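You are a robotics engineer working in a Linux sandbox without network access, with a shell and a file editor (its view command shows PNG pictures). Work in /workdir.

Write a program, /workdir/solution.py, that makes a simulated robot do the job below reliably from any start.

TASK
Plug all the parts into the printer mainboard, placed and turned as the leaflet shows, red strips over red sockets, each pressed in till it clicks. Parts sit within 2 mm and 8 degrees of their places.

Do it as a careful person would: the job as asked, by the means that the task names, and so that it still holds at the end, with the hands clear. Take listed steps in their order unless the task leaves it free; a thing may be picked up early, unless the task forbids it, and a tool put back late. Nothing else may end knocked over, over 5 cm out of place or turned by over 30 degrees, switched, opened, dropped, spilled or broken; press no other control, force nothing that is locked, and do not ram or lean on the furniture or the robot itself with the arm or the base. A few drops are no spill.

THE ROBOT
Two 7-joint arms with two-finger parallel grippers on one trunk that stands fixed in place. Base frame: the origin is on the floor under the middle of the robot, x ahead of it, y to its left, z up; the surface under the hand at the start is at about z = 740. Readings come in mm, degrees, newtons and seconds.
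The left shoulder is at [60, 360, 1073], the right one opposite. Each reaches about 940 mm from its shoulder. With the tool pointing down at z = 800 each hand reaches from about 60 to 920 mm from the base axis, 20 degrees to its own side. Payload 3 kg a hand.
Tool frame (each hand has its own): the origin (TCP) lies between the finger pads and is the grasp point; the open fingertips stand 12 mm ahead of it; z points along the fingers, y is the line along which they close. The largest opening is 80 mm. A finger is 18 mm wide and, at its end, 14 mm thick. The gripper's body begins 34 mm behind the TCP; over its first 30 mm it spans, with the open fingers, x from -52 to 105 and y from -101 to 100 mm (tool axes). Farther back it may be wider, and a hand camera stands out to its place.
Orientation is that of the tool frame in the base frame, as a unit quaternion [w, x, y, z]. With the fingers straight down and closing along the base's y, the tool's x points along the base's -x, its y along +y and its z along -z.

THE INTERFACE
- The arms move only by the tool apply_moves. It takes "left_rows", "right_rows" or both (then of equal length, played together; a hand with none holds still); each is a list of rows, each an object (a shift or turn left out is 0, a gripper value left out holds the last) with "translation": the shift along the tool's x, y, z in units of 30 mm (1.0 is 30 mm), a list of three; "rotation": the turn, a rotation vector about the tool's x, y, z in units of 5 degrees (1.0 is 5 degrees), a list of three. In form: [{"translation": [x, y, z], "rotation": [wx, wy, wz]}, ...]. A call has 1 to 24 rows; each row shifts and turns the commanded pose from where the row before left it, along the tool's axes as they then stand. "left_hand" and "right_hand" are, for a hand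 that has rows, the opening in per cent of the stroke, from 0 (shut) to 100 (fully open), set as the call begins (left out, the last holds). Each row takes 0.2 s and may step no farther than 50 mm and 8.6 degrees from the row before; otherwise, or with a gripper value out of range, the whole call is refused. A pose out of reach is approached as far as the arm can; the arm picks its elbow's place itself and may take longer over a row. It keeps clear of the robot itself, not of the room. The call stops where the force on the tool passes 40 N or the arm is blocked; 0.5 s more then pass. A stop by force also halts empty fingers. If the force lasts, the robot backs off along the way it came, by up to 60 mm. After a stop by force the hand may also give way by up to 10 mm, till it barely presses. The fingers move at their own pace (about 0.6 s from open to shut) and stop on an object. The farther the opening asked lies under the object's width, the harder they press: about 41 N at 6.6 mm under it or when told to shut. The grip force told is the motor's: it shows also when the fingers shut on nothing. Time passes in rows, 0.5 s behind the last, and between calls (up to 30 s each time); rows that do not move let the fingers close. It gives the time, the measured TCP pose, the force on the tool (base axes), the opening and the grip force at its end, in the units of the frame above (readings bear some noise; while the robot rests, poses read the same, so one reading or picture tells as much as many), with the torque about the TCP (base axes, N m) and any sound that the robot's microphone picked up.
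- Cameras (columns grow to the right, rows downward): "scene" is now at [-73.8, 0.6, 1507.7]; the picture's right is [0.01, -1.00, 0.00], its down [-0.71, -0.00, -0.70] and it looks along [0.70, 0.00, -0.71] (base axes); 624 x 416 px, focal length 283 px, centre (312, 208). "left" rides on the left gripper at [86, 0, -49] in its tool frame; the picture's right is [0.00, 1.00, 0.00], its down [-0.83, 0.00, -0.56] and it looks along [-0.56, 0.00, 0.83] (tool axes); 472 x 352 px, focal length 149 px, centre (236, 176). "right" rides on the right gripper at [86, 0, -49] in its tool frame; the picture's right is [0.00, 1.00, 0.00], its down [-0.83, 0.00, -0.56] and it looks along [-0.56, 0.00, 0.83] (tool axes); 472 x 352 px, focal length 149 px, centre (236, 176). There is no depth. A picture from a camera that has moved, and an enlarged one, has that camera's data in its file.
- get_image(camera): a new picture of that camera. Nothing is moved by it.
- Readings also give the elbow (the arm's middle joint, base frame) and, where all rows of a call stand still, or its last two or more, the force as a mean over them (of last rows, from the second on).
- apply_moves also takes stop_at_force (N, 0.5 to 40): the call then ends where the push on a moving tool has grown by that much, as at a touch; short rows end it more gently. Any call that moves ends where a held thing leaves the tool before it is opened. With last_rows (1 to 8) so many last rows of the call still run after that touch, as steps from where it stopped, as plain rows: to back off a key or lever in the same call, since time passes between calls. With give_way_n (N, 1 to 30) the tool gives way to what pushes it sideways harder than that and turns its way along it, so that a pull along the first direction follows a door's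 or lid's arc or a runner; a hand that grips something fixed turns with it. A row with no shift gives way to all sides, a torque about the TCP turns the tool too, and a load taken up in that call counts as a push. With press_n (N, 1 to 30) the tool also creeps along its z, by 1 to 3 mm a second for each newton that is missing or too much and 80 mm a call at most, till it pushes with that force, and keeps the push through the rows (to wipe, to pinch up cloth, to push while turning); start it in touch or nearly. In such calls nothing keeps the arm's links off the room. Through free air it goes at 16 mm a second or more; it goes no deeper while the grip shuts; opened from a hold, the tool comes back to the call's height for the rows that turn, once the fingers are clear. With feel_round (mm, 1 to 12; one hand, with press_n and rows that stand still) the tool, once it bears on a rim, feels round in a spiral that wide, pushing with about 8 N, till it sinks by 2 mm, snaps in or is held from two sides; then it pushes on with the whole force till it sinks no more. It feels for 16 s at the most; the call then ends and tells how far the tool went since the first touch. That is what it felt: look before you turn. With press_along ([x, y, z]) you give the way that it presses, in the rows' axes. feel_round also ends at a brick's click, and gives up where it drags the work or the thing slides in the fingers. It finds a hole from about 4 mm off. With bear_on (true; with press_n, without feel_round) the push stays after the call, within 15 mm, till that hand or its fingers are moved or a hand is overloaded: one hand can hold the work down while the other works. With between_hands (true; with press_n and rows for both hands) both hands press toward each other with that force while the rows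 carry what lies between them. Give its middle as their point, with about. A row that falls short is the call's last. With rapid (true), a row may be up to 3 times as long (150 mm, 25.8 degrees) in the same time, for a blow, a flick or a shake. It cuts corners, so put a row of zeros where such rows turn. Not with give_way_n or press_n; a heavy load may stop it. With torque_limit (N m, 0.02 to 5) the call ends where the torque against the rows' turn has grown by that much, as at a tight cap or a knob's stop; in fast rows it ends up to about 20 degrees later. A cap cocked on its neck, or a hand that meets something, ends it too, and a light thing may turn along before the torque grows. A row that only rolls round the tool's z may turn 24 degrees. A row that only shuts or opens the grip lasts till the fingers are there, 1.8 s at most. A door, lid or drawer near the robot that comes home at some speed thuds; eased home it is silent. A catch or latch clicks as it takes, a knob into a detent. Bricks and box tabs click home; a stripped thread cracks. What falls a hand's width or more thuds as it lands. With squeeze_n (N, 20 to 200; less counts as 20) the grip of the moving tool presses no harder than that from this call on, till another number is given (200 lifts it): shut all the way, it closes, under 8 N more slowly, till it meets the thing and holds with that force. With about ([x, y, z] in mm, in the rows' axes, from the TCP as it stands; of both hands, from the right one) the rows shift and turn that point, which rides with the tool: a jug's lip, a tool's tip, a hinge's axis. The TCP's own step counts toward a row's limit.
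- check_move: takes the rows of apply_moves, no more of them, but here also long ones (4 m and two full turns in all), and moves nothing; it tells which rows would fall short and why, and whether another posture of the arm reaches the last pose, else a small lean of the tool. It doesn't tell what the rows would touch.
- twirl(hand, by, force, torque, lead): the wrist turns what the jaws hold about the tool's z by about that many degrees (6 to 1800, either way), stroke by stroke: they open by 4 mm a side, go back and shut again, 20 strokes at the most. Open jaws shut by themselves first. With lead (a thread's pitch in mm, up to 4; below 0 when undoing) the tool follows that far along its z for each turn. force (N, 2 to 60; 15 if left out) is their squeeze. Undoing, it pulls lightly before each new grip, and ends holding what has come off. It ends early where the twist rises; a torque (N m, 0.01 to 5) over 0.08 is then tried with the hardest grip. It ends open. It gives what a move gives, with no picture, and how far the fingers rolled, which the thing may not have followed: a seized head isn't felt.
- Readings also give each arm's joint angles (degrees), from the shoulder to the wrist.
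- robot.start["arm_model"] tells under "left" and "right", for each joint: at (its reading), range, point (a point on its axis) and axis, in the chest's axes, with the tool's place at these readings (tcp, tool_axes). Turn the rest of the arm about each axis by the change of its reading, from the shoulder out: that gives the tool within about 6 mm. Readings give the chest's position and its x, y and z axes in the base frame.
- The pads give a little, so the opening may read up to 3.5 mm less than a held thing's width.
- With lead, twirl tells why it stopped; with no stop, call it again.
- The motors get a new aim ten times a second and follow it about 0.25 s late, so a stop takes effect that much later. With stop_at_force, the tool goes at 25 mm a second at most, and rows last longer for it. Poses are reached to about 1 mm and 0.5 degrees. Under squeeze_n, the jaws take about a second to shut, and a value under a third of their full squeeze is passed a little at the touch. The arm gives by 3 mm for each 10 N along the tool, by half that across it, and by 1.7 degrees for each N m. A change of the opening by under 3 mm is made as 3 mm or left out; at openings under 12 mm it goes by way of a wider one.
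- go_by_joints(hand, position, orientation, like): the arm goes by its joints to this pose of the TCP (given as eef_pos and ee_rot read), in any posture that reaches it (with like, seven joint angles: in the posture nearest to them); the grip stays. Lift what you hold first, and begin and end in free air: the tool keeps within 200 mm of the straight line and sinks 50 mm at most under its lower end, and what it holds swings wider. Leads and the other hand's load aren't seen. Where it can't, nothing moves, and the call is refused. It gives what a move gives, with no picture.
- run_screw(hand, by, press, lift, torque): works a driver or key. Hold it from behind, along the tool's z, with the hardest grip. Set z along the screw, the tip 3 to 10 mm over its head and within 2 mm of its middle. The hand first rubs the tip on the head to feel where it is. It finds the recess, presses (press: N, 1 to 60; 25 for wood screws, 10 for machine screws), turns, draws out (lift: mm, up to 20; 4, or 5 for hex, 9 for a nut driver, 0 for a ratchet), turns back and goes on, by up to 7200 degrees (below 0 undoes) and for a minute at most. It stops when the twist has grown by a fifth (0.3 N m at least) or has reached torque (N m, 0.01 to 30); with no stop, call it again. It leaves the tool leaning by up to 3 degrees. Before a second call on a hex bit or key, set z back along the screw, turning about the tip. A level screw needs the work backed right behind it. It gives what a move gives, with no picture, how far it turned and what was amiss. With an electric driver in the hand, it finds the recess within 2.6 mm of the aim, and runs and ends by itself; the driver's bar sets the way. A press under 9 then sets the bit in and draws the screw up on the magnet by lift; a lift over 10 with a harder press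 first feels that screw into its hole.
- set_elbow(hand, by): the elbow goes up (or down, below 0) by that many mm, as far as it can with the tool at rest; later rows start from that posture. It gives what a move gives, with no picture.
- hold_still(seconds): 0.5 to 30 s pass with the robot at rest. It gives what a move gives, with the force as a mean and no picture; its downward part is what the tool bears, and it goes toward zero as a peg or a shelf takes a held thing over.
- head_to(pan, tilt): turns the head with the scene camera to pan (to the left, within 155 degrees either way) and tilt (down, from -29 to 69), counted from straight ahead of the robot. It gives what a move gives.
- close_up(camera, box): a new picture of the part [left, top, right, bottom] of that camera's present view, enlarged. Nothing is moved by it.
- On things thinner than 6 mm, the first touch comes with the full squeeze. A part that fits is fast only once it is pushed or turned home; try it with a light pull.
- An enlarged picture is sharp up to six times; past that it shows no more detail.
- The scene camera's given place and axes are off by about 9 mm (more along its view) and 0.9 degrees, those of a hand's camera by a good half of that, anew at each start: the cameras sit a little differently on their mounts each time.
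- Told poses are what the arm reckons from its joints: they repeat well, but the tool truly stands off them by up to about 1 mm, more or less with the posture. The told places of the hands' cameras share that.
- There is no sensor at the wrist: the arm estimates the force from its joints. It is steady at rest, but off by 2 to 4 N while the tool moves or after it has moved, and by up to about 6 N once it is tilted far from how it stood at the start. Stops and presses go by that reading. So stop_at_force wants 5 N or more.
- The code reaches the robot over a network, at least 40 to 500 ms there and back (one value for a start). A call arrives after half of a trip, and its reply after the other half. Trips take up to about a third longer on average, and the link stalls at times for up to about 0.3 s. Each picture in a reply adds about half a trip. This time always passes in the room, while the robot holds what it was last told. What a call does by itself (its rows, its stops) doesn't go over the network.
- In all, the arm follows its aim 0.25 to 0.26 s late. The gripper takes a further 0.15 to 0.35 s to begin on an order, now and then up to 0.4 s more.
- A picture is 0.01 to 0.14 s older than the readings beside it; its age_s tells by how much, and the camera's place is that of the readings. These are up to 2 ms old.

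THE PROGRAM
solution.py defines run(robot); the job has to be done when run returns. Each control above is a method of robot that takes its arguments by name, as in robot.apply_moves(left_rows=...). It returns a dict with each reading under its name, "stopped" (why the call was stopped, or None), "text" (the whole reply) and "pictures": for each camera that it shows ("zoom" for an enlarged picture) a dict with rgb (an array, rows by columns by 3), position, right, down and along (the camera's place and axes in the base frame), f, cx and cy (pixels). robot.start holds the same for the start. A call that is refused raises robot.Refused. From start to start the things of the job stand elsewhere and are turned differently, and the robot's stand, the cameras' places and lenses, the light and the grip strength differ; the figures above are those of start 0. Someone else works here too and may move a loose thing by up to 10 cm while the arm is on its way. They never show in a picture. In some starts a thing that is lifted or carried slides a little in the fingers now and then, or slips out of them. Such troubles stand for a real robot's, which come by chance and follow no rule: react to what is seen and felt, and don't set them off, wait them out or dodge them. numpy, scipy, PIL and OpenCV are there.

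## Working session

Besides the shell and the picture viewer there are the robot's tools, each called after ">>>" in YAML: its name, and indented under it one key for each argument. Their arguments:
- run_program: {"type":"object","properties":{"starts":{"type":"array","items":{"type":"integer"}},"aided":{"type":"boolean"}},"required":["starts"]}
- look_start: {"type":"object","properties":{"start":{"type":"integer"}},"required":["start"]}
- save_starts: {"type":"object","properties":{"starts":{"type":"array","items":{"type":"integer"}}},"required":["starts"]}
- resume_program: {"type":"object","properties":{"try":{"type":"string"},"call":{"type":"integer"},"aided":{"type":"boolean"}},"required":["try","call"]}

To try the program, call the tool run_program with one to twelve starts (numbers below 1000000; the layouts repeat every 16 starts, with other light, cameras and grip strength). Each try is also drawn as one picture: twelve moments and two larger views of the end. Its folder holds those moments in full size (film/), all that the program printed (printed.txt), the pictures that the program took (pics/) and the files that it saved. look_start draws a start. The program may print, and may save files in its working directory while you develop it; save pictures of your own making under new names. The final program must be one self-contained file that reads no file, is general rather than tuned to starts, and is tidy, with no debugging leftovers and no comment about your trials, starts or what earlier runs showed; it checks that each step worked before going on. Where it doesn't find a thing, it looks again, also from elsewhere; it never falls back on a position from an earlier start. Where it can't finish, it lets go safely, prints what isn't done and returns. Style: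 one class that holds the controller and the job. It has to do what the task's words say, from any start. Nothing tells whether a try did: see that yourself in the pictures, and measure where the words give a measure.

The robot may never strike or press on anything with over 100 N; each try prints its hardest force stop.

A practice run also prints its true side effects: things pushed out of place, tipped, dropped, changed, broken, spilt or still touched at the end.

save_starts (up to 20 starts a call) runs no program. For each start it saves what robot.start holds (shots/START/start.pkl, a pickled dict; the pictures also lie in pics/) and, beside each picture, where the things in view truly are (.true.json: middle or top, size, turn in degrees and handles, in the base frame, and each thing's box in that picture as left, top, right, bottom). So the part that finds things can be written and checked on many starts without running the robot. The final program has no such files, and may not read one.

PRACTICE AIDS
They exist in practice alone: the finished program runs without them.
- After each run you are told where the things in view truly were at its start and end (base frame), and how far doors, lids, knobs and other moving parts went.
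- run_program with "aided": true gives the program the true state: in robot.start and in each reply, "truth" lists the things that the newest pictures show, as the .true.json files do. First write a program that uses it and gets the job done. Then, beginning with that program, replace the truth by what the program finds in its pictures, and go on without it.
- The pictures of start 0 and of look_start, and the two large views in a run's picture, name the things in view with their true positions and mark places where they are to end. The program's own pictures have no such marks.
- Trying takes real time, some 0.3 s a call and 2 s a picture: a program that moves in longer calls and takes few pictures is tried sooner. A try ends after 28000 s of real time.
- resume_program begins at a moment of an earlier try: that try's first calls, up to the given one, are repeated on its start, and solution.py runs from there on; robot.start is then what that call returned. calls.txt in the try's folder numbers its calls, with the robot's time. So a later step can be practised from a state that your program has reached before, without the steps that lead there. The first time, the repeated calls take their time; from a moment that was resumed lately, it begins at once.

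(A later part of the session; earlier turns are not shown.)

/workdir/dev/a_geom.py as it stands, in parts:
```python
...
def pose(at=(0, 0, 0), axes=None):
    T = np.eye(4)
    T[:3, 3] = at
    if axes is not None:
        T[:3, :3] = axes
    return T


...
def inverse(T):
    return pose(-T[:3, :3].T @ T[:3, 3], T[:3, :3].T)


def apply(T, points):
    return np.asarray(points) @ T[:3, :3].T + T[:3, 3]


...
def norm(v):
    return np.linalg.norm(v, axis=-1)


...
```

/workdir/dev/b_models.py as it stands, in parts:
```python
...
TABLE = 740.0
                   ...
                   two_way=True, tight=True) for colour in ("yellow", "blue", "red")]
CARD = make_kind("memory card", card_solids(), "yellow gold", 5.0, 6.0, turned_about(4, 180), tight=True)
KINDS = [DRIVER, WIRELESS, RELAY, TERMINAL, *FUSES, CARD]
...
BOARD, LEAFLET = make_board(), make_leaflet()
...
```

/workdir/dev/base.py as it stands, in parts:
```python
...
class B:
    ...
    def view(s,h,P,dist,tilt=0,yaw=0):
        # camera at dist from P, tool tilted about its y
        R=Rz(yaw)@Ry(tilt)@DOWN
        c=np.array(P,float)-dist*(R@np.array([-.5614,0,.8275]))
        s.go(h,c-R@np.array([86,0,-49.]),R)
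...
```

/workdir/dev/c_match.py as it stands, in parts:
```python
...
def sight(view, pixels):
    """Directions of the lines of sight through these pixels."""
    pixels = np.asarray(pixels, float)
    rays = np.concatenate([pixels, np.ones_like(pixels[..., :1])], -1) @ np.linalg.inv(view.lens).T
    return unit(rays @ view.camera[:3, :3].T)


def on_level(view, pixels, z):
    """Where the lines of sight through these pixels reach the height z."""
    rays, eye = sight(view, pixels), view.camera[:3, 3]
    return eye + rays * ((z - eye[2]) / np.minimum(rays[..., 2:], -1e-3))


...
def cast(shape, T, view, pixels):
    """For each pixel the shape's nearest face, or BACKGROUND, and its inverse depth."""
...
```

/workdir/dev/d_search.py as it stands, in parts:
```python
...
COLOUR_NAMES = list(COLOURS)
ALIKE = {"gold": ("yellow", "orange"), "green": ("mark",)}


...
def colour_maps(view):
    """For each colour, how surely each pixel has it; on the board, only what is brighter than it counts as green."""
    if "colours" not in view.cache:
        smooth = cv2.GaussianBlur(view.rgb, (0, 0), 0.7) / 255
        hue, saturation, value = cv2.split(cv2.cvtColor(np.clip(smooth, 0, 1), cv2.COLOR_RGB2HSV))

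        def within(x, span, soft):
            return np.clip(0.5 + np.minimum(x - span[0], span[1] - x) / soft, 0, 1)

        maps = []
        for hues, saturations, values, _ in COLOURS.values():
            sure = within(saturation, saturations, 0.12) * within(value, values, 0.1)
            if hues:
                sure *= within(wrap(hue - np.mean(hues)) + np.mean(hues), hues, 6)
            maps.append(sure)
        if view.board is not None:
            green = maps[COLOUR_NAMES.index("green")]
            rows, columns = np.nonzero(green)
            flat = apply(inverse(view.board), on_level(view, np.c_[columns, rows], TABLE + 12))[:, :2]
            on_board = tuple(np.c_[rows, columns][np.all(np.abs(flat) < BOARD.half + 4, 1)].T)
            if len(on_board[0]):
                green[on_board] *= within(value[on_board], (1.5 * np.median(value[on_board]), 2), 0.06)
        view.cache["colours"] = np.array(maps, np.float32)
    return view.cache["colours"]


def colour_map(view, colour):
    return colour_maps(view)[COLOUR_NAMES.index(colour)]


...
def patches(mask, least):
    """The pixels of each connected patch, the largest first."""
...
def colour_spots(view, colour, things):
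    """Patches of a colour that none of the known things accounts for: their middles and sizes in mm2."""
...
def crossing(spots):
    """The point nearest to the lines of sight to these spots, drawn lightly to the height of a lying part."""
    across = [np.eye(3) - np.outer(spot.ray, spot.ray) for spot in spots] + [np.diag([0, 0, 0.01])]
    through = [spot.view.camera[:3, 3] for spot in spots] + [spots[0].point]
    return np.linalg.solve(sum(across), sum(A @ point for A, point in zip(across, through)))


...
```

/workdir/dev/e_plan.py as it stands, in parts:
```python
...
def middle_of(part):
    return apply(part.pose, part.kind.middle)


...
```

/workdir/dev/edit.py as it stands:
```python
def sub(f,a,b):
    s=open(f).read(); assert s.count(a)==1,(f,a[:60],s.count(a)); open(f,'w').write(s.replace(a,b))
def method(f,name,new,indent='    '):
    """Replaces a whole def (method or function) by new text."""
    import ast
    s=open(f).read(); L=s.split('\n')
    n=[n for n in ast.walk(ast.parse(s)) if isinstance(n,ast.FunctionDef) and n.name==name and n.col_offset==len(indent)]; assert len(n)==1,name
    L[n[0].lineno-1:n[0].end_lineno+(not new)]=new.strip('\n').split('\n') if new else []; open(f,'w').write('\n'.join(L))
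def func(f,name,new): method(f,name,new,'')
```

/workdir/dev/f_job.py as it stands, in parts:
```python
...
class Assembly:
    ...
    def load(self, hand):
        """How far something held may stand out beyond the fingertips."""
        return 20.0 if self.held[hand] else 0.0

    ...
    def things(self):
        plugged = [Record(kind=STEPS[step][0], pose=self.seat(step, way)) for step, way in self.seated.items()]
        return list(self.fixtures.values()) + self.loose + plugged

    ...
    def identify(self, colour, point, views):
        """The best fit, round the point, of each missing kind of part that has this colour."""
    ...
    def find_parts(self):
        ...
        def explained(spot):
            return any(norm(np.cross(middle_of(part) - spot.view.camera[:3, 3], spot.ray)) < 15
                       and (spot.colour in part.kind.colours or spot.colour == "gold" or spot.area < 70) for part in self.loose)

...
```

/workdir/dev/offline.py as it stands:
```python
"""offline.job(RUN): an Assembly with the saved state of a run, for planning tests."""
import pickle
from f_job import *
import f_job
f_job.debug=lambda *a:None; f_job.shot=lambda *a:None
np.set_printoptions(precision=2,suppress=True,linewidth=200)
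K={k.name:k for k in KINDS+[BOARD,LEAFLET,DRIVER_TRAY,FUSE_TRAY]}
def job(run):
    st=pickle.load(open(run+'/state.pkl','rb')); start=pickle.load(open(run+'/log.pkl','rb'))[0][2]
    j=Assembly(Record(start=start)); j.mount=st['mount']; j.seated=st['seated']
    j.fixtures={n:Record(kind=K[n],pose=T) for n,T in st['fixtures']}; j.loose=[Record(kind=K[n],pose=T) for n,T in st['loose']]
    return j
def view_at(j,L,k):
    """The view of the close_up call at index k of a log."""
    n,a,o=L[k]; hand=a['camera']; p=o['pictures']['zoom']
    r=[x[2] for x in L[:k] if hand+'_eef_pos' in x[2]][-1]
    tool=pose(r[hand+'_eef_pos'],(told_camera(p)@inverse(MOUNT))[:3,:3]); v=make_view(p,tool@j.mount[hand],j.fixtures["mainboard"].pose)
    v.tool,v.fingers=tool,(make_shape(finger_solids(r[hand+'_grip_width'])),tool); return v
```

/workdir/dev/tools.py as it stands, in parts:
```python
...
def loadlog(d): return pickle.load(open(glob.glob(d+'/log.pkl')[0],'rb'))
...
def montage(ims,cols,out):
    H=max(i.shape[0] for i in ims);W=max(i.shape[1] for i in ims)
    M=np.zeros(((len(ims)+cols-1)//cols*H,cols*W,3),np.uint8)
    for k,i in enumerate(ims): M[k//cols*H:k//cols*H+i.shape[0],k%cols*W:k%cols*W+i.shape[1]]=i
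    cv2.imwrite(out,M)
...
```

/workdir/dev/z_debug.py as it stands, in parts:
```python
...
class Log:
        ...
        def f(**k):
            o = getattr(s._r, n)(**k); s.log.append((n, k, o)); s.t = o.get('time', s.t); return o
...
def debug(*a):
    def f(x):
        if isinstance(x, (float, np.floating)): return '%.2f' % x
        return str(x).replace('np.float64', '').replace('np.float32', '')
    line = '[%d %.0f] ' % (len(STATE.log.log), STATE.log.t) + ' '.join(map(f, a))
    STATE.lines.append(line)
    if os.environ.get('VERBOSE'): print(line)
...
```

```bash
cd /workdir; python3 dev/brief.py runs/017_start76 1020 1445 | grep -v -E 'elbow|short|refit|rough|fixtures' | cut -c1-170 | head -70; echo; python3 dev/brief.py runs/017_start78 935 975 | grep -v -E 'elbow|short|refit|rough|fixtures' | cut -c1-170 | head -20; echo;  python3 dev/brief.py runs/017_start73 394 440 | grep -v -E 'elbow|short|refit|rough|fixtures' | cut -c1-170 | head -20
```

```text
[1020 1630] again red fuse 0.63 97.04 [0.51 0.01 0.03] [ 0.09 0.12 -0.81]
[1020 1630] SEATED red fuse [-0.02 0.51 0.03] [-0.12 0.09 -0.81]
[1020 1630] PICK memory card [634.78 328.4 759.71] left 16.00 12.00 [ 0. 0. 17.] [ 0. 0. -1.] [-0. 0. -1.]
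[1023 1639] again memory card 0.71 40.99 [ 1.99 0.3 -0. ] [-0.02 0.1 0.52]
[1028 1648] approached [-0.6 0.17 0.01]
[1029 1648] again memory card 0.40 51.05 [ 0.01 -0.01 -0.01] [-0.02 0.05 -0.13]
[1031 1651] gripped 1.40 2.14 33.90 [-1.1 -1.2 0.8]
[1034 1655] PLUG memory card left 12 0 20
[1046 1668] side 0.37 [ 0.33 -0.04 0.83] [ 0.39 0.03 -0.45]
[1046 1668] in hand 2 memory card 0.70 1.40 [-0.03 0. -0.07] [-0.04 -0.21 -0.04] along -0.02
[1050 1672] side 0.36 [ 0.15 -0.1 0.92] [ 0.38 -0.02 -0.45]
[1050 1672] in hand 2 memory card 0.56 1.40 [3.18 0.48 0.47] [-1.75 39.17 -1. ] along -2.33
[1051 1678] place [0]
[1051 1678] PUT DOWN memory card [445. 50. 770.98] [-0. 0. -1.]
[1055 1691] approached [ 0.1 0.5 -0.32]
[1064 1706] inspect yellow [441.16 50.96 757.8 ] []
[1068 1711] inspect gold [477.21 64.25 795.31] [('memory card', (0.36), 1)]
[1099 1762] inspect yellow [445.31 51.21 750. ] []
[1103 1767] inspect gold [423.09 54.11 750. ] [('memory card', (0.13), 1)]
[1107 1774] inspect gold [639.89 50.33 776.57] [('memory card', (0.11), 1)]
[1111 1781] inspect gold [685.51 150.45 746.17] [('memory card', (0.61), 27)]
[1115 1787] inspect gold [685.11 167.41 747.93] [('memory card', (0.39), 8)]
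[1119 1793] inspect gold [692.45 160.28 750. ] [('memory card', (0.28), 12)]
[1123 1799] inspect gold [687.15 174.52 748.09] [('memory card', (0.59), 17)]
[1128 1807] inspect gold [652.37 275.34 764.8 ] [('memory card', (0.1), 2)]
[1132 1813] inspect gold [659.29 280.23 756.37] [('memory card', (0.64), 42)]
[1136 1819] inspect gold [797.46 294.6 750. ] [('memory card', (0.32), 5)]
[1140 1826] inspect gold [759.38 378.66 745.86] [('memory card', (0.68), 55)]
[1140 1826] -> memory card [755.15 391.01 755.54] 28.01
[1140 1826] PICK memory card [755.15 391.01 755.54] left 4 32.00 [ 0. -4.16 12.07] [ 0. 0.46 -0.89] [-0.01 -0.12 -0.99]
[1142 1829] again memory card 0.27 -179.08 [1.04 0.79 0. ] [ 0.04 -0.04 -0.79]
[1142 1829] SETBACK memory card Run the memory card isn't where it was
[1163 1874] inspect yellow [755.15 391.01 755.54] []
[1167 1879] inspect gold [759.44 391.06 745.19] [('memory card', (0.63), 31)]
[1197 1928] inspect yellow [448.24 52.16 750. ] [('memory card', (0.08), 1)]
[1201 1934] inspect gold [442.81 51.76 750. ] []
[1205 1939] inspect gold [453.98 56.77 750. ] []
[1209 1945] inspect yellow [621.71 196.92 750. ] []
[1213 1951] inspect gold [685.01 185.16 747.88] [('memory card', (0.69), 21)]
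[1217 1957] inspect gold [685.98 168.81 745.83] [('memory card', (0.74), 16)]
[1221 1963] inspect gold [691.22 116.41 734.94] [('memory card', (0.79), 7)]
[1225 1970] inspect gold [650.26 269.98 756.32] [('memory card', (0.18), 2)]
[1229 1976] inspect gold [648.81 270.48 764.43] [('memory card', (0.14), 2)]
[1233 1983] inspect gold [760.07 362.22 744.71] [('memory card', (0.52), 40)]
[1237 1989] inspect gold [756.71 414.21 750.08] [('memory card', (0.4), 29)]
[1241 1996] inspect gold [758.2 480.07 750. ] [('memory card', (0.62), 9)]
[1245 2002] inspect gold [658.81 594.66 750. ] [('memory card', (0.24), 2)]
[1249 2008] inspect gold [573.04 519.52 750. ] [('memory card', (0.25), 3)]
[1253 2016] inspect gold [580.51 724.44 750. ] [('memory card', (0.24), 3)]
[1257 2023] inspect gold [492.85 734.52 732.38] [('memory card', (0.1), 3)]
[1261 2029] inspect gold [412.93 706.58 792.37] [('memory card', (0.43), 21)]
[1265 2036] inspect gold [880.5 700.44 750. ] [('memory card', (0.71), 31)]
[1269 2041] inspect gold [892.03 692.4 750. ] [('memory card', (0.29), 5)]
[1273 2046] inspect gold [1080.27 638.14 693.25] [('memory card', (0.54), 1)]
[1277 2051] inspect gold [1055.69 557.44 718.85] [('memory card', (0.61), 6)]
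[1281 2057] inspect gold [752.64 533.41 875.1 ] [('memory card', 0.0, 0)]
[1281 2057] SETBACK memory card Run no memory card is found that can be taken
[1329 2146] inspect yellow [447.15 50.58 750. ] []
[1333 2151] inspect gold [445.74 84.05 750. ] [('memory card', (0.33), 5)]
[1337 2157] inspect gold [441.63 19.31 750. ] [('memory card', (0.13), 1)]
[1341 2163] inspect gold [415.22 82.87 750. ] [('memory card', (0.37), 7)]
[1345 2170] inspect gold [425.39 99.98 750. ] [('memory card', (0.21), 1)]
[1349 2176] inspect gold [310.36 54.78 661.03] [('memory card', (0.32), 0)]
[1354 2186] inspect gold [294.66 162.49 750. ] [('memory card', (0.3), 18)]
[1358 2193] inspect gold [551.15 231.88 750. ] [('memory card', (0.15), 2)]
[1362 2200] inspect gold [568.05 265.67 741.73] [('memory card', (0.44), 2)]
[1366 2206] inspect gold [659.21 264.29 740.04] [('memory card', (0.51), 7)]
[1370 2212] inspect gold [663.6 263.94 744.13] [('memory card', (0.38), 11)]
[1374 2218] inspect gold [684.83 231.66 739.93] [('memory card', (0.28), 9)]
[1378 2224] inspect gold [686.11 184.49 746.06] [('memory card', (0.27), 10)]

[935 1660] again red fuse 0.59 95.09 [0.32 0.25 0.06] [ 0.09 0.03 -0.21]
[935 1660] SEATED red fuse [ 0.25 -0.32 0.06] [ 0.03 -0.09 -0.21]
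[935 1660] PICK memory card [585.29 227.57 759.65] left 16.00 12.00 [ 0. 0. 17.] [ 0. 0. -1.] [-0. -0. -1.]
[938 1669] again memory card 0.45 47.37 [ 4.48 -0.85 0.02] [0.01 0.05 0.86]
[943 1679] approached [-0.32 0.01 0.97]
[944 1679] again memory card 0.22 24.28 [ 0. -0.06 0.02] [-0.01 0.01 0.13]
[944 1679] SETBACK memory card Run the memory card isn't where it was
[973 1742] inspect yellow [588.45 224.37 765.11] [('memory card', (0.86), 179)]
[973 1742] -> memory card [587.74 223.88 759.78] 0.13
[973 1742] PICK memory card [587.74 223.88 759.78] right 13.64 12.00 [ 0. 0. 17.] [-0. 0. -1.] [-0. -0. -1.]

[394 522] again stepper driver 0.74 210.44 [ 0.05 -0.25 -0.03] [-0.17 0.01 -0.09]
[394 522] SEATED stepper driver [ 0.26 0.01 -0.03] [-0.03 -0.17 -0.09]
[394 522] PICK wireless module [ 872.66 -263.54 746.58] right 1.51 50.80 [ 9.08 -6.88 9.37] [-0.42 0.32 -0.85] [ 0.26 0.46 -0.85]
[398 534] again wireless module 0.84 584.49 [ 0.17 -0.01 0.23] [ 0.07 0.06 -0.01]
[403 542] approached [ 0.22 -0.51 -1.18]
[404 542] again wireless module 0.71 457.72 [-0.06 0.01 0.6 ] [0.31 0.05 0. ]
[406 545] gripped 41.20 42.80 36.20 [-0.9 0.6 2.8]
[409 549] in hand 1 wireless module 0.76 41.20 [ 0.07 -0.04 -0.12] [ 19.34 0.7 -31.84] along -0.13
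[409 549] PLUG wireless module right 5 0 3.13
[416 557] side 0.53 [ 0.34 -0.04 -0.41] [ 0.24 -0.13 -0.14]
[416 557] in hand 2 wireless module 0.71 41.20 [-0.57 -0. 0.4 ] [-0.4 -0.73 -0.33] along 0.70
[420 560] side 0.53 [ 0.07 0.37 -0.29] [ 0.16 -0.1 -0.12]
[420 560] in hand 2 wireless module 0.67 41.20 [ 0.05 0.01 -0.09] [-0.03 -0.7 0.1 ] along -0.10
[421 564] place [(12.1), (12.1), (11.3), (11.2), (11.8), (12.1), (12.1), (12.1), (12.1), (12.1), (12.1), (12.1)]
[421 564] PUT DOWN wireless module [408.78 -56.54 755.72] [-0.43 0.32 -0.84]
[429 581] approached [ 0.01 0.14 -0.56]
[440 603] inspect blue [401.05 -48.45 745. ] [('wireless module', (0.79), 470)]
[440 603] -> wireless module [400.27 -49.89 746.58] 0.00
[440 603] PICK wireless module [400.27 -49.89 746.58] right 12.24 42.00 [ 0. 0. 10.] [-0. 0. -1.] [-0. -0. -1.]
```

```bash
cd /workdir; cat dev/pics.py; python3 dev/pics.py runs/017_start76 1044 1045 1047 1048 1049 1061 1063 1096 1098 1436 1438; python3 - <<'E'
import pickle
L=pickle.load(open('/workdir/runs/017_start76/log.pkl','rb'))
for k in range(1042,1066): 
    n,a,o=L[k]; print(k,n,a.get('camera'),o.get('left_eef_pos'),o.get('left_wrist_force'),o.get('left_grip_width'))
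E
```

```text
"""pics.py RUN call...: montage of the pictures taken at/just before these call numbers -> /tmp/m.png"""
import sys; from tools import *
L=loadlog(sys.argv[1]); ims=[]
for a in sys.argv[2:]:
    lo,hi=(map(int,a.split('-')) if '-' in a else (int(a),int(a)))
    for k in range(lo-1,hi):
        if L[k][0]=='close_up':
            im=np.ascontiguousarray(L[k][2]['pictures']['zoom']['rgb'][::-1,::-1,::-1]); cv2.putText(im,'%d %s'%(k+1,L[k][1]['camera']),(3,16),0,.55,(255,0,255),2); ims.append(im)
if len(ims)>6: ims=[cv2.resize(i,None,fx=.75,fy=.75,interpolation=cv2.INTER_AREA) for i in ims]
montage(ims[:16],4 if len(ims)>6 else 3,'/tmp/m.png')
1042 apply_moves None [572.1, 136.6, 817.5] [0.0, -2.0, 1.5] 1.4
1043 close_up left None None None
1044 close_up left None None None
1045 close_up right None None None
1046 apply_moves None [571.9, 135.4, 800.8] [-0.5, -1.2, 1.0] 1.4
1047 close_up left None None None
1048 close_up left None None None
1049 close_up right None None None
1050 apply_moves None [571.6, 136.0, 840.7] [0.4, -0.4, 0.8] 1.4
1051 apply_moves None [571.8, 135.7, 840.6] [0.2, -0.2, 1.6] 1.4
1052 apply_moves None [444.9, 50.5, 819.7] [0.0, -1.5, 0.5] 1.4
1053 apply_moves None [444.9, 50.2, 790.9] [-0.3, 0.6, 1.0] 1.4
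1054 apply_moves None [444.9, 50.5, 771.3] [-0.3, 1.3, 1.2] 1.4
1055 apply_moves None [444.8, 50.2, 770.9] [-0.4, 0.7, 1.0] 12.4
1056 apply_moves None [444.8, 50.2, 770.9] [-0.4, 0.8, 0.9] 12.4
1057 apply_moves None [445.2, 50.0, 811.1] [0.4, 0.0, 1.2] 12.4
1058 apply_moves None [613.6, 162.5, 856.0] [1.2, 0.5, 0.1] 80.0
1059 close_up left None None None
1060 apply_moves None [455.3, 45.4, 816.8] [1.3, 0.7, 0.5] 80.0
1061 close_up left None None None
1062 apply_moves None [441.9, 35.1, 815.8] [1.2, 0.3, 0.6] 80.0
1063 close_up left None None None
1064 apply_moves None [440.9, 35.9, 817.9] [0.6, 0.0, 1.3] 80.0
1065 close_up left None None None
```

View /tmp/m.png

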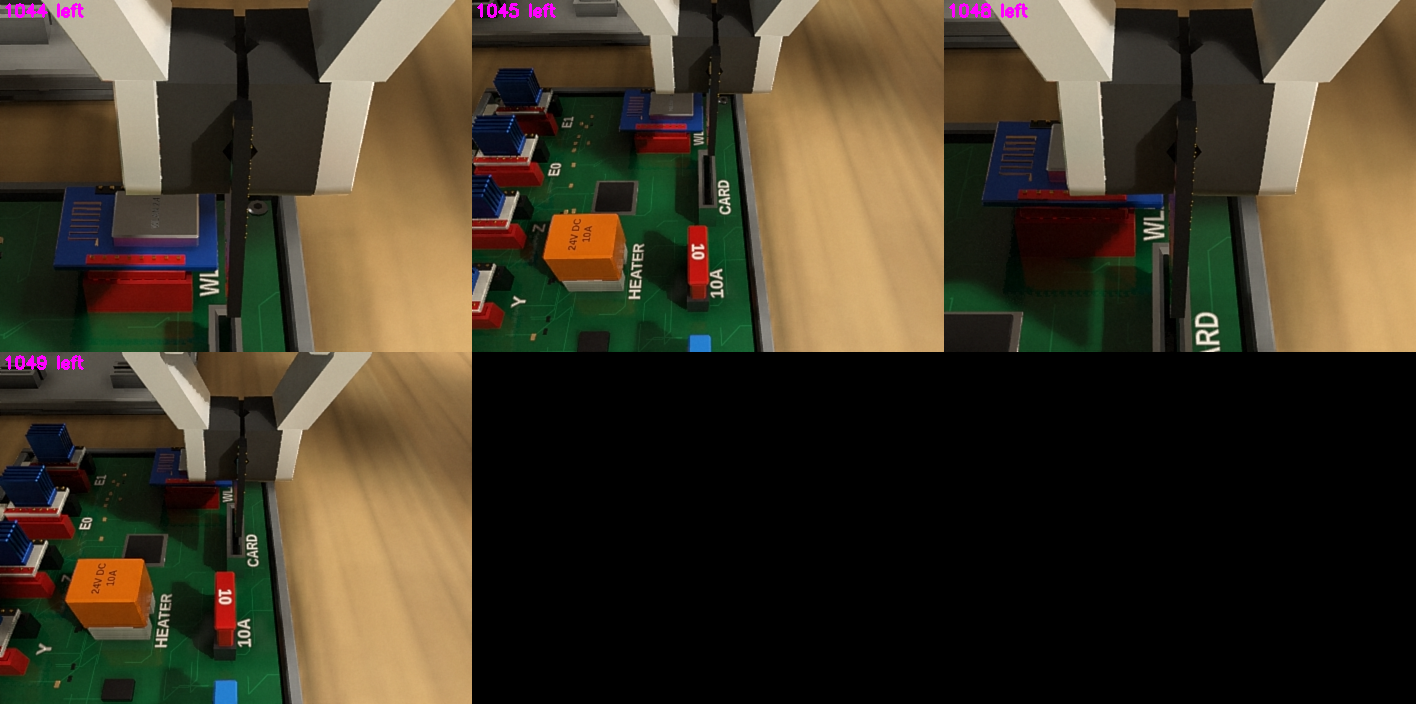

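```bash
cd /workdir; python3 dev/pics.py runs/017_start76 1046 1050 1062 1064 1097 1099 1195 1197 1327 1329 1437 1439
```

```text
(no output)
```

View /tmp/m.png

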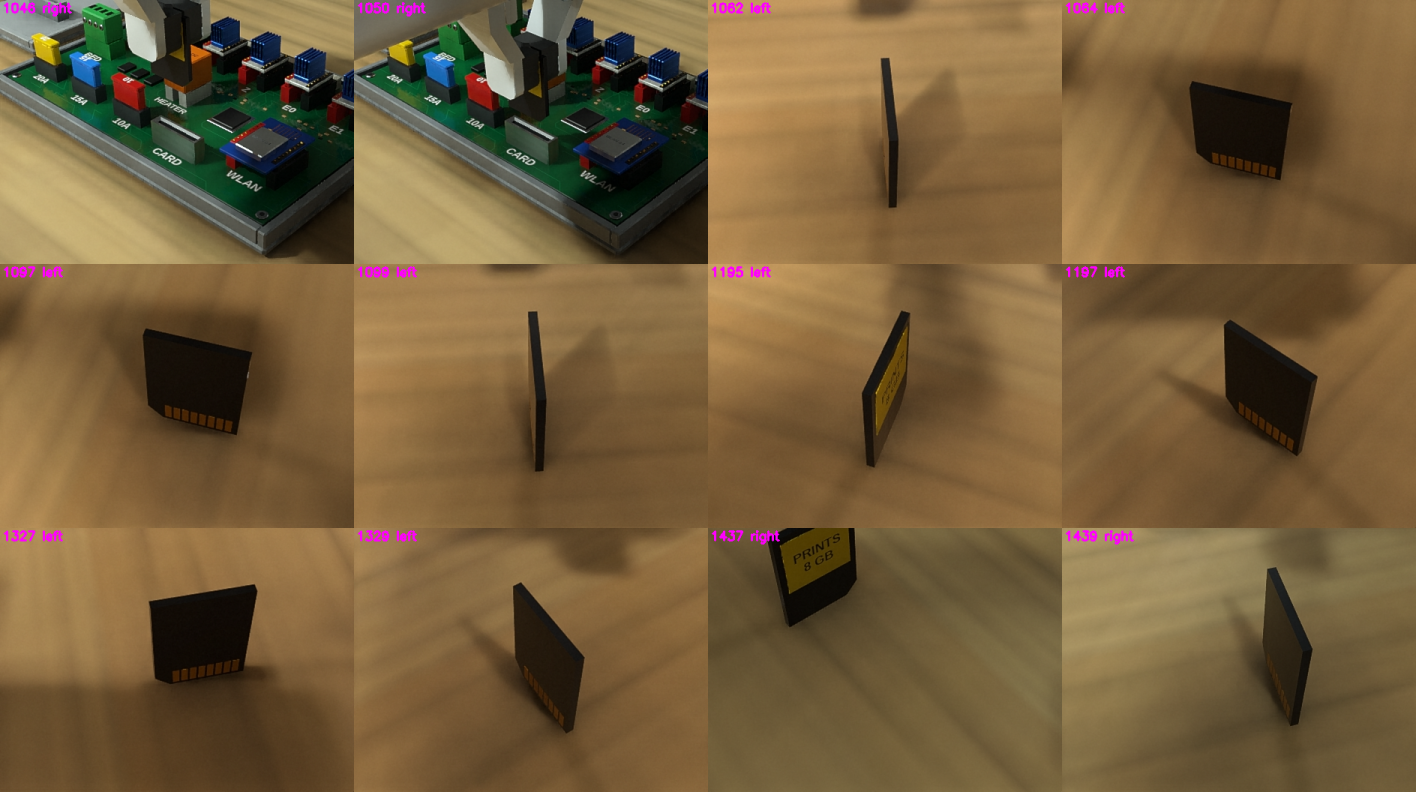

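```bash
cd /workdir/dev; cat > t_black.py <<'E'
from tools import *
from offline import *
import sys
run=sys.argv[1]; lo,hi=int(sys.argv[2]),int(sys.argv[3])
j=job(run); L=loadlog(run); j.seated={k:0 for k in range(12)}; j.loose=[]; ims=[]
for k in range(lo,hi):
    if L[k][0]=='close_up':
        v=view_at(j,L,k); sp=colour_spots(v,'black',j.things())
        print(k+1,L[k][1]['camera'],[(tuple(s.point[:2].round().astype(int).tolist()),int(s.area)) for s in sp][:14],len(sp))
        im=v.rgb.astype('u1')[:,:,::-1].copy(); m=colour_map(v,'black')>.5; im[m]=im[m]//2+np.array([127,0,127],'u1')
        ims.append(cv2.resize(im[::-1,::-1],None,fx=.7,fy=.7,interpolation=cv2.INTER_AREA))
montage(ims[:16],4,'/tmp/m.png')
E
python3 t_black.py ../runs/017_start76 1060 1099 | cut -c1-260
```

```text
1062 left [((447, 49), 86)] 1
1064 left [((445, 34), 77)] 1
1066 left [((445, 34), 82)] 1
1068 left [] 0
1071 right [((374, -468), 148), ((630, -193), 166), ((633, -168), 155), ((369, -449), 81), ((633, -146), 121), ((352, -459), 41), ((594, -150), 46), ((304, -457), 22), ((316, -460), 20), ((392, -468), 21)] 10
1073 right [((750, -128), 420), ((674, -192), 328), ((602, -127), 282), ((714, -95), 278), ((712, -157), 240), ((639, -101), 134), ((640, -88), 127), ((638, -145), 104), ((638, -168), 86), ((719, -42), 87), ((811, -20), 26)] 11
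1075 right [((1014, -10), 1403), ((1113, -115), 1050), ((758, -142), 332), ((742, -191), 71), ((1092, -246), 145), ((1114, -368), 143), ((1084, -297), 93), ((1008, -487), 67), ((751, -182), 25), ((1100, -312), 65), ((1130, -201), 69), ((1125, -276), 64), ((109
1077 right [((743, -101), 1125), ((756, -81), 552), ((1137, -114), 648), ((729, -18), 34), ((1086, -293), 169), ((1133, -300), 195), ((738, 12), 35), ((1080, -263), 102), ((1105, -133), 103), ((1239, -369), 109), ((1076, -124), 67), ((1258, -400), 65)] 12
1079 right [((804, 187), 503), ((623, 165), 317), ((709, -25), 240), ((580, 139), 174), ((585, 178), 93), ((638, -29), 101), ((638, 153), 39), ((602, 1), 36), ((755, -172), 49), ((643, 100), 38), ((615, 97), 36), ((726, 9), 44), ((592, 118), 29), ((598, 168), 
1081 right [((606, 64), 848), ((630, -28), 257), ((635, 97), 193), ((628, -88), 188), ((435, 51), 79), ((641, 124), 61), ((582, 106), 47), ((566, 75), 42), ((562, 142), 29), ((620, 131), 30), ((607, 117), 22), ((646, 3), 21)] 12
1084 left [((594, 220), 284), ((600, 259), 151), ((566, 74), 106), ((640, 211), 61), ((639, 181), 53), ((640, 311), 41), ((627, 290), 36), ((618, 175), 30), ((635, 379), 23), ((628, 203), 20)] 10
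1086 left [((631, 435), 762), ((792, 124), 504), ((682, 165), 312), ((579, 133), 227), ((586, 167), 207), ((646, 327), 144), ((724, 442), 160), ((640, 445), 127), ((587, 205), 99), ((589, 111), 80), ((682, 414), 96), ((629, 162), 85), ((726, 382), 99), ((587, 
1088 left [((734, 386), 136), ((757, 357), 105), ((735, 329), 92), ((1077, 475), 204), ((756, 443), 70), ((734, 441), 59), ((1088, 574), 50), ((1128, 569), 46), ((1111, 556), 33)] 9
1090 left [((732, 396), 161), ((732, 456), 146), ((757, 456), 101), ((757, 390), 39), ((1093, 830), 60), ((1067, 825), 47), ((1034, 785), 33), ((1053, 785), 35), ((1124, 406), 34), ((1117, 841), 32), ((1067, 798), 28), ((1007, 790), 23), ((1118, 491), 20)] 13
1093 left [((819, 397), 962), ((601, 418), 258), ((646, 340), 76), ((643, 395), 64), ((643, 456), 61), ((867, 391), 75), ((685, 425), 43), ((811, 359), 45), ((572, 745), 23), ((732, 457), 29), ((727, 341), 22), ((721, 405), 21)] 12
1095 left [((381, 751), 647)] 1
1097 left [((444, 33), 73)] 1
1099 left [((448, 49), 90)] 1
```

View /tmp/m.png

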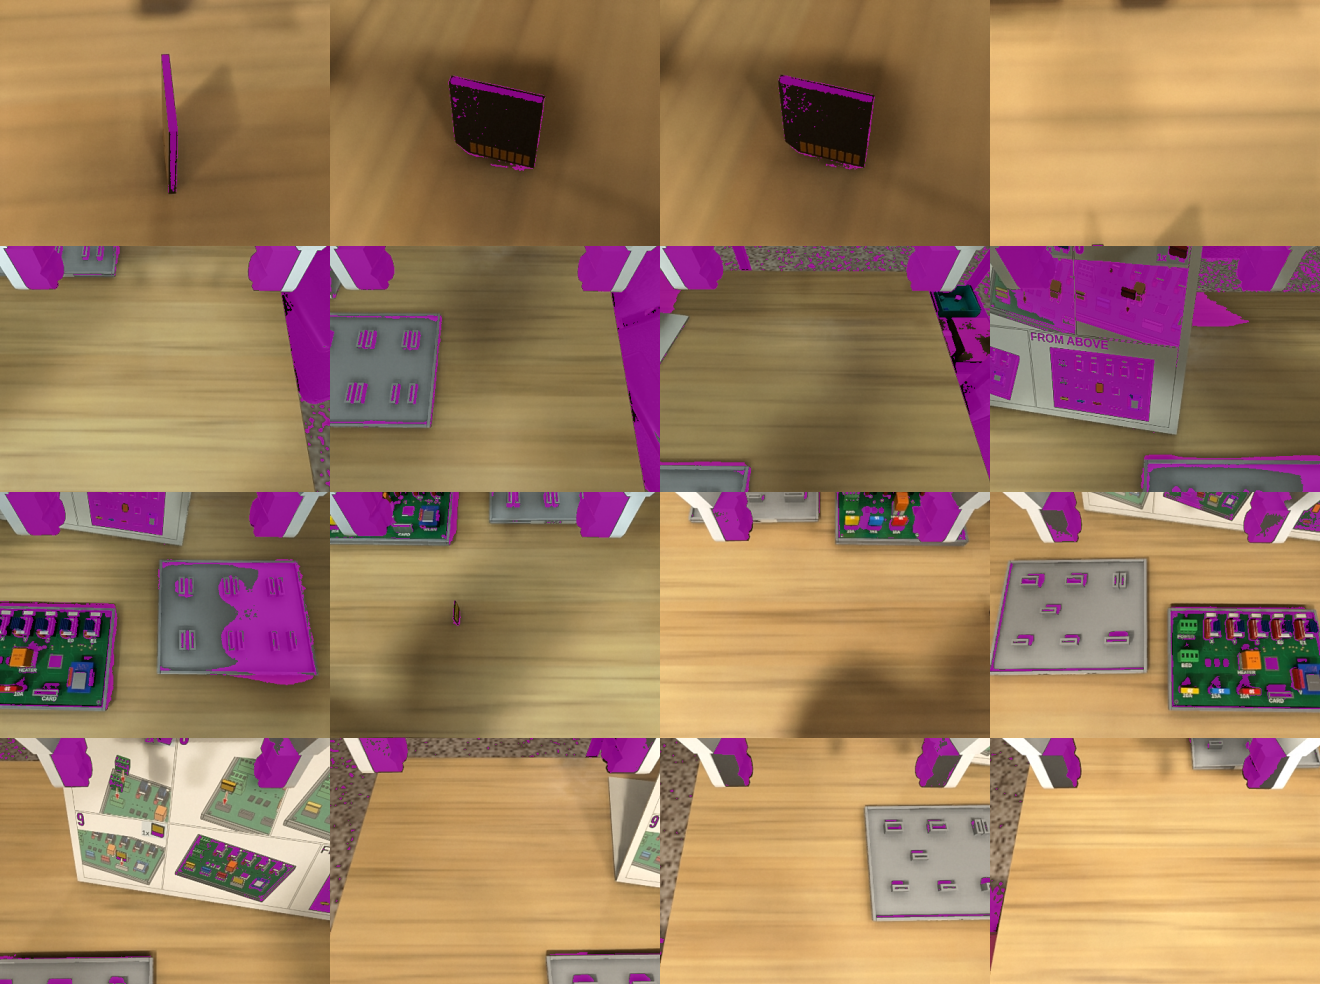

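```bash
cd /workdir/dev; cat > /tmp/e.py <<'E'
from edit import *
sub('d_search.py','''            maps.append(sure)
        if view.board is not None:''','''            maps.append(sure)
        black = maps[COLOUR_NAMES.index("black")]
        black[:] = np.maximum(black, within(value, (-1, 0.17), 0.06))
        if view.board is not None:''')
sub('d_search.py','''ALIKE = {"gold": ("yellow", "orange"), "green": ("mark",)}
''','''ALIKE = {"gold": ("yellow", "orange"), "green": ("mark",)}
''')
func('d_search.py','colour_spots','''def passes_for(name, colour):
    """Whether a face of this name may look like this colour; all but a tray's floor may lie in deep shade."""
    return "floor" not in name if colour == "black" else bool({*name.split()} & {colour, *ALIKE.get(colour, ())})


def colour_spots(view, colour, things):
    """Patches of a colour that none of the known things accounts for: their middles and sizes in mm2.

    A black patch has to be much darker than all round it.
    """
    per_mm = view.lens[0, 0] / norm(on_level(view, np.array(view.rgb.shape[1::-1]) / 2, TABLE) - view.camera[:3, 3])
    mask = colour_map(view, colour) > 0.5
    if colour == "black":
        value = cv2.GaussianBlur(view.rgb.max(2), (0, 0), 0.7)
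        mask &= value < 0.6 * cv2.morphologyEx(value, cv2.MORPH_CLOSE, np.ones((2 * int(20 * per_mm) + 1,) * 2))
    mask = cv2.morphologyEx(mask.astype(np.uint8), cv2.MORPH_CLOSE, np.ones((3, 3)))
    pixels = np.argwhere(mask)[:, ::-1].astype(float)
    covered = np.zeros_like(mask)
    for thing in things:
        face = cast(thing.kind.whole, thing.pose, view, pixels)[0]
        alike = np.array([passes_for(name, colour) or thing.kind is LEAFLET for name in thing.kind.whole.colours])
        covered[tuple(pixels[(face >= 0) & alike[face], ::-1].astype(int).T)] = 1
    if colour == "black":
        covered[tuple(pixels[cast(*view.fingers, view, pixels)[0] >= 0, ::-1].astype(int).T)] = 1
    covered = cv2.dilate(covered, np.ones((2 * int(2.5 * per_mm) + 1,) * 2, np.uint8))
    spots = []
    for patch in patches(mask > covered, 8):
        point = on_level(view, patch.mean(0), TABLE + 10)
        area = len(patch) * (apply(inverse(view.camera), point)[2] / view.lens[0, 0]) ** 2
        if (50 if colour == "black" else 20) < area < 1500:
            spots.append(Record(colour=colour, point=point, area=area, eye=view.camera[:3, 3], ray=sight(view, patch.mean(0))))
    return spots
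''')
sub('d_search.py','spot.view.camera[:3, 3] for spot in spots]','spot.eye for spot in spots]')
sub('f_job.py','middle_of(part) - spot.view.camera[:3, 3]','middle_of(part) - spot.eye')
E
PYTHONPATH=. python3 /tmp/e.py; python3 t_black.py ../runs/017_start76 1060 1099 | cut -c1-200; python3 brief.py ../runs/015_start48 | tail -8 | cut -c1-150;  grep -n 'memory card' ../runs/015_start48/debug.txt | head -12 | cut -c1-150
```

```text
1062 left [((446, 49), 92)] 1
1064 left [((442, 44), 512)] 1
1066 left [((443, 44), 513)] 1
1068 left [] 0
1071 right [((488, -495), 232), ((638, -524), 220)] 2
1073 right [((602, -128), 209), ((662, -450), 191), ((868, -526), 205), ((599, -471), 101)] 4
1075 right [((784, -449), 794), ((1012, -11), 1311), ((1113, -115), 1013), ((758, -142), 305), ((919, -502), 81), ((1113, -367), 84), ((1089, -246), 72), ((1060, -416), 58), ((1064, -87), 55)] 9
1077 right [((748, -138), 83), ((1141, -180), 97)] 2
1079 right [((686, 143), 856), ((636, -150), 88), ((796, -157), 78)] 3
1081 right [((606, 61), 358), ((437, 51), 75), ((564, -153), 61)] 3
1084 left [] 0
1086 left [((601, 392), 374), ((682, 166), 317), ((646, 327), 144), ((642, 448), 80), ((643, 388), 57), ((730, 445), 59), ((685, 417), 52)] 7
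1088 left [((758, 364), 397), ((734, 386), 136), ((736, 329), 78), ((734, 441), 59), ((756, 446), 55)] 5
1090 left [((1100, 377), 649), ((757, 429), 218), ((733, 395), 150), ((732, 456), 146), ((1093, 830), 50)] 5
1093 left [((601, 418), 258), ((646, 340), 76), ((643, 395), 64), ((643, 456), 61)] 4
1095 left [((380, 751), 657)] 1
1097 left [((442, 45), 531)] 1
1099 left [((446, 49), 101)] 1
 1073 !! memory card no memory card is found that can be taken 
 1108 !! memory card no memory card is found that can be taken 
 1137 !! memory card no memory card is found that can be taken 
 1168 !! memory card no memory card is found that can be taken 
 1197 !! memory card no memory card is found that can be taken 
 1235 !! memory card no memory card is found that can be taken 
 1264 !! memory card no memory card is found that can be taken 
 1303 !! memory card no memory card is found that can be taken
16:[45 76] inspect yellow [619.84 210.67 765.  ] [('yellow fuse', (0.34), 44), ('memory card', (0.87), 153)]
17:[45 76]   -> memory card [619.69 211.26 759.96] 0.03
587:[1001 1499] PICK memory card [619.69 211.26 759.96] left 16.00 12.00 [ 0.  0. 17.] [ 0.  0. -1.] [ 0. -0. -1.]
588:[1004 1507] again memory card 0.44 34.74 [-0.04  0.51 -0.01] [-0.01 -0.04  0.55]
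590:[1010 1515] again memory card 0.41 8.83 [ 0.22  1.92 -0.05] [-0.01 -0.51 -0.33]
592:[1015 1521] in hand 1 memory card 0.73 1.40 [-8.23  0.79  4.81] [  0.02 -39.29  -1.46] along 9.54
594:[1015 1521] PUT DOWN memory card [400.    50.   777.72] [ 0. -0. -1.]
598:[1046 1574] SETBACK memory card no memory card is found that can be taken
605:[1073 1621] SETBACK memory card no memory card is found that can be taken
614:[1108 1678] SETBACK memory card no memory card is found that can be taken
622:[1137 1729] SETBACK memory card no memory card is found that can be taken
630:[1168 1781] SETBACK memory card no memory card is found that can be taken
```

```bash
cd /workdir/dev; sed -i 's/card_solids(), "yellow gold"/card_solids(), "yellow black gold"/' b_models.py; cat > t_card.py <<'E'
from tools import *
from offline import *
import sys,time
def test(run,pairs,colour='black'):
    j=job(run); L=loadlog(run); j.seated={k:0 for k in range(12)}; j.loose=[]
    for ks in pairs:
        views=[view_at(j,L,k-1) for k in ks]; spots=[]
        for v in views:
            c=on_level(v,[236,176],TABLE+10); seen=colour_spots(v,colour,j.things())
            if seen: spots.append(max(seen,key=lambda s:s.area/(1+(norm(s.point-c)/12)**2)))
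        if not spots: print(ks,'no spots'); continue
        p=crossing(spots); t=time.time(); f=j.identify(colour,p,views)[0]
        print(ks,p.round(),'share %.2f len %.0f col %.0f merit %.0f'%(f.share,f.length,f.colours,f.merit),middle_of(f).round(1),f.pose[2,:3].round(2),f.pose[:2,1].round(2),'%.1fs'%(time.time()-t))
test('../runs/017_start76',[(1062,1064),(1097,1099),(1195,1197),(1327,1329),(1437,1439),(1138,1140),(1130,1132),(1109,1111),(1231,1233),(1235,1237),(1263,1265)])
E
python3 t_card.py | cut -c1-200; grep -n 'inspect' ../runs/015_start48/debug.txt | tail -12 | cut -c1-120
```

```text
(1062, 1064) [441.  49. 757.] share 0.88 len 160 col 219 merit 238 [441.2  49.9 755.2] [-0. -0.  1.] [-0.01  1.  ] 1.1s
(1097, 1099) [441.  50. 757.] share 0.85 len 156 col 221 merit 227 [441.   50.2 754.8] [-0.  0.  1.] [-0.01  1.  ] 0.6s
(1195, 1197) [440.  51. 759.] share 0.82 len 163 col 190 merit 212 [441.3  50.3 755.8] [0. 0. 1.] [-0.01  1.  ] 0.7s
(1327, 1329) [441.  50. 758.] share 0.82 len 145 col 295 merit 239 [441.1  50.4 756.5] [ 0.01 -0.01  1.  ] [-0.01  1.  ] 0.7s
(1437, 1439) [440.  50. 754.] share 0.80 len 116 col 329 merit 225 [440.8  51.  756.5] [-0.    0.01  1.  ] [0.01 1.  ] 0.7s
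(1138, 1140) [733. 390. 748.] share 0.57 len 60 col 37 merit 12 [734.6 393.8 739.9] [-0.15  0.47  0.87] [0.88 0.  ] 0.7s
(1130, 1132) no spots
(1109, 1111) no spots
(1231, 1233) [733. 391. 746.] share 0.58 len 30 col 75 merit 39 [720.9 387.4 743.9] [ 0.08  0.99 -0.07] [ 0.07 -0.08] 0.7s
(1235, 1237) [721. 406. 792.] share 0.18 len 16 col -92 merit 3 [724.9 408.8 784.7] [-0.52 -0.19 -0.83] [-0.94 -0.3 ] 0.9s
(1263, 1265) [875. 746. 759.] share 0.37 len 31 col 259 merit 56 [881.2 752.8 755.7] [ 0.36  0.49 -0.79] [-0.66 -0.57] 0.5s
405:[700 1066] inspect green [401.54  53.28 747.38] [('terminal block', (0.72), 295)]
532:[906 1354] inspect red [651.35 207.07 746.89] [('red fuse', (0.65), 152)]
543:[933 1407] inspect red [395.17  52.93 742.16] [('red fuse', (0.53), 116)]
596:[1028 1544] inspect yellow [406.96  50.3  760.71] []
597:[1046 1574] inspect yellow [652.33  82.78 750.  ] []
612:[1104 1674] inspect yellow [644.12  97.93 750.  ] []
613:[1108 1678] inspect yellow [648.76  82.61 750.  ] []
629:[1168 1781] inspect yellow [644.21  91.5  750.  ] []
647:[1231 1889] inspect yellow [650.03  87.19 750.  ] []
648:[1235 1894] inspect yellow [630.32  97.87 750.  ] []
666:[1299 2004] inspect yellow [635.68  98.97 750.  ] []
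667:[1303 2010] inspect yellow [414.63  46.67 750.  ] []
```

```bash
cd /workdir; python3 - <<'E'
import re,glob,collections
D=collections.defaultdict(list); R=[]
for f in glob.glob('runs/01[5-7]_*/debug.txt'):
    L=open(f).read().split('\n')
    for a,b in zip(L,L[1:]):
        if ' inspect ' in a:
            c=[(int(m),float(s),k) for k,s,m in re.findall(r"\('([a-z ]+)', \(?([\d.]+)\)?, (\d+)\)",a)]
            if not c: continue
            m,s,k=max(c)
            if '->' in b: D[k].append((m,s,f[5:16],a.split(']')[0]))
            else: R.append((m,s,k[:6],f[5:16],a.split(']')[0]))
for k,v in D.items(): v.sort(); print(k,len(v),v[:4],'median',v[len(v)//2][:2])
print(sorted(R)[::-1][:12])
E
cd dev; cat >> t_card.py <<'E'
test('../runs/015_start48',[(1026,1028),(1301,1303)])
test('../runs/015_start48',[(1026,1028),(1301,1303)],'gold')
E
sed -i '/017_start76/d' t_card.py; python3 t_card.py | cut -c1-200
```

```text
terminal block 84 [(153, 0.62, '017_start74', '[651 990'), (177, 0.77, '017_start74', '[691 1066'), (198, 0.53, '016_start56', '[65 96'), (202, 0.56, '015_start49', '[41 63')] median (294, 0.72)
blue fuse 27 [(71, 0.53, '017_start72', '[57 90'), (81, 0.59, '015_start48', '[37 60'), (83, 0.58, '015_start50', '[37 73'), (85, 0.59, '016_start69', '[51 88')] median (112, 0.71)
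memory card 34 [(55, 0.68, '017_start76', '[1140 1826'), (70, 0.56, '015_start51', '[1526 2252'), (112, 0.63, '016_start59', '[1063 1422'), (136, 0.71, '015_start51', '[787 1139')] median (158, 0.84)
yellow fuse 32 [(95, 0.49, '016_start69', '[59 106'), (103, 0.53, '016_start56', '[53 75'), (109, 0.63, '015_start53', '[41 65'), (120, 0.6, '017_start76', '[803 1272')] median (160, 0.6)
heater relay 34 [(87, 0.77, '017_start78', '[73 120'), (131, 0.55, '017_start73', '[57 85'), (139, 0.53, '016_start57', '[57 89'), (170, 0.66, '015_start53', '[53 82')] median (234, 0.7)
red fuse 51 [(94, 0.55, '015_start51', '[1434 2099'), (94, 0.6, '015_start51', '[1498 2202'), (95, 0.55, '015_start51', '[1371 2000'), (97, 0.55, '015_start51', '[1249 1807')] median (152, 0.65)
stepper driver 214 [(131, 0.45, '016_start62', '[100 170'), (152, 0.46, '015_start48', '[266 409'), (156, 0.48, '015_start55', '[78 126'), (158, 0.48, '016_start69', '[100 183')] median (247, 0.65)
wireless module 36 [(228, 0.56, '015_start53', '[70 109'), (277, 0.69, '017_start73', '[98 168'), (293, 0.71, '017_start74', '[96 178'), (301, 0.57, '016_start63', '[78 126')] median (413, 0.74)
[(55, 0.35, 'termin', '015_start51', '[884 1278'), (45, 0.43, 'yellow', '016_start63', '[728 1033'), (42, 0.64, 'memory', '017_start76', '[1132 1813'), (40, 0.52, 'memory', '017_start76', '[1233 1983'), (40, 0.32, 'termin', '015_start51', '[51 81'), (35, 0.25, 'termin', '015_start51', '[999 1444'), (33, 0.25, 'termin', '015_start51', '[1035 1504'), (31, 0.71, 'memory', '017_start76', '[1265 2036'), (31, 0.63, 'memory', '017_start76', '[1167 1879'), (31, 0.25, 'termin', '015_start51', '[880 1273'), (30, 0.27, 'termin', '015_start51', '[725 1042'), (29, 0.4, 'memory', '017_start76', '[1237 1989')]
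(1026, 1028) [415.  31. 741.] share 0.88 len 233 col 496 merit 423 [414.8  32.9 741.3] [ 0.  1. -0.] [-0. -0.] 1.0s
(1301, 1303) [415.  31. 740.] share 0.88 len 234 col 484 merit 421 [415.   33.1 741.2] [ 0.  1. -0.] [-0. -0.] 0.7s
(1026, 1028) [413.  45. 742.] share 0.88 len 233 col 496 merit 423 [414.8  32.9 741.3] [ 0.  1. -0.] [-0. -0.] 0.7s
(1301, 1303) [413.  46. 742.] share 0.88 len 234 col 484 merit 421 [415.   33.1 741.2] [ 0.  1. -0.] [-0. -0.] 0.7s
```

```bash
cd /workdir; grep -h -E 'in hand' runs/01[67]_*/debug.txt | python3 -c "
import sys,re,numpy as np
for l in sys.stdin:
    v=[np.array(x.split(),float) for x in re.findall(r'\[([-\d. e+]+)\]',l)[1:]]
    if np.linalg.norm(v[1])>6 or np.linalg.norm(v[0])>3.3: print(re.sub(' +',' ',l.strip())[:130])
" | head -40
```

```text
[959 1152] in hand 1 terminal block 0.42 19.50 [4.77 0. 3.02] [-0.71 4.24 -0.09] along -2.51
[961 1157] in hand 1 terminal block 0.49 19.50 [-4.88 -0.03 3.23] [-0.11 -4.27 -0.13] along 5.85
[255 387] in hand 1 stepper driver 0.48 20.10 [ 2.11 -0.02 -2.19] [ -0.26 -10.76 -0.08] along -2.93
[460 664] in hand 1 wireless module 0.76 41.20 [ 0.99 0.1 -0.2 ] [ 18.92 0.54 -32.14] along -0.93
[899 1264] in hand 1 red fuse 0.46 18.20 [ 4.2 -0.39 -0.26] [ 0.27 0.38 -0.9 ] along -3.63
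[481 618] in hand 1 stepper driver 0.56 20.10 [0.59 0.03 0.5 ] [ 0.18 9.23 -0.04] along -0.24
[484 623] in hand 1 stepper driver 0.48 20.10 [ 0.34 -0.01 -0.82] [ 0.31 -7.24 -0.01] along -0.72
[213 298] in hand 1 stepper driver 0.61 20.10 [0.55 0.09 0.19] [-0.22 7.59 0.02] along -0.40
[216 304] in hand 1 stepper driver 0.71 20.10 [ 0.41 -0.04 -0.75] [-0.08 -8.54 -0.44] along -0.70
[271 377] in hand 1 stepper driver 0.71 19.80 [-1.31 -0.04 1.29] [ 0.09 6.12 -0.12] along 1.78
[338 466] in hand 1 stepper driver 0.40 12.90 [ 3.09 0.01 -2.2 ] [-1. -1.76 0.56] along -3.79
[213 347] in hand 1 stepper driver 0.69 19.90 [-0.55 0.05 0.95] [-0.4 6.59 -0.07] along 0.98
[232 385] in hand 1 stepper driver 0.66 12.90 [ 0.74 0.04 -0.18] [0.32 8.08 0.18] along -0.70
[385 532] in hand 1 stepper driver 0.61 19.80 [ 0.17 -0.06 0.49] [0.08 7.54 0.14] along 0.15
[962 1274] in hand 2 memory card 0.81 1.30 [-6.33 0.21 -0.24] [ 0.2 -0.22 -0.42] along 5.29
[751 1427] in hand 2 yellow fuse 0.60 4.40 [-3.04 -0.22 2.55] [ 1.21 0.9 -0.22] along 3.95
[409 549] in hand 1 wireless module 0.76 41.20 [ 0.07 -0.04 -0.12] [ 19.34 0.7 -31.84] along -0.13
[835 1099] in hand 1 red fuse 0.58 17.40 [ 1.21 0.07 -8.16] [-0.63 33.87 0.67] along -5.98
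[212 331] in hand 1 stepper driver 0.70 20.10 [ 0.16 -0.03 1.03] [-0.36 6.91 0.35] along 0.38
[708 1097] in hand 1 terminal block 0.52 12.40 [ 4.04 -0.07 -0.14] [0.26 2.59 0.35] along -3.44
[1117 1686] in hand 2 memory card 0.75 1.50 [-6.32 0.13 -0.04] [ 0.09 -0.06 -0.33] along 5.12
[919 1234] in hand 1 red fuse 0.64 17.40 [-0.77 0.01 -3.41] [ 0.05 23.82 0.04] along -1.15
[344 558] in hand 1 stepper driver 0.53 21.40 [-1.59 0.19 1.95] [-0.91 9.29 1.64] along 2.44
[1050 1672] in hand 2 memory card 0.56 1.40 [3.18 0.48 0.47] [-1.75 39.17 -1. ] along -2.33
[305 532] in hand 1 stepper driver 0.61 19.70 [-0.01 0.07 0.63] [ 0.09 8.64 -0.14] along 0.38
```

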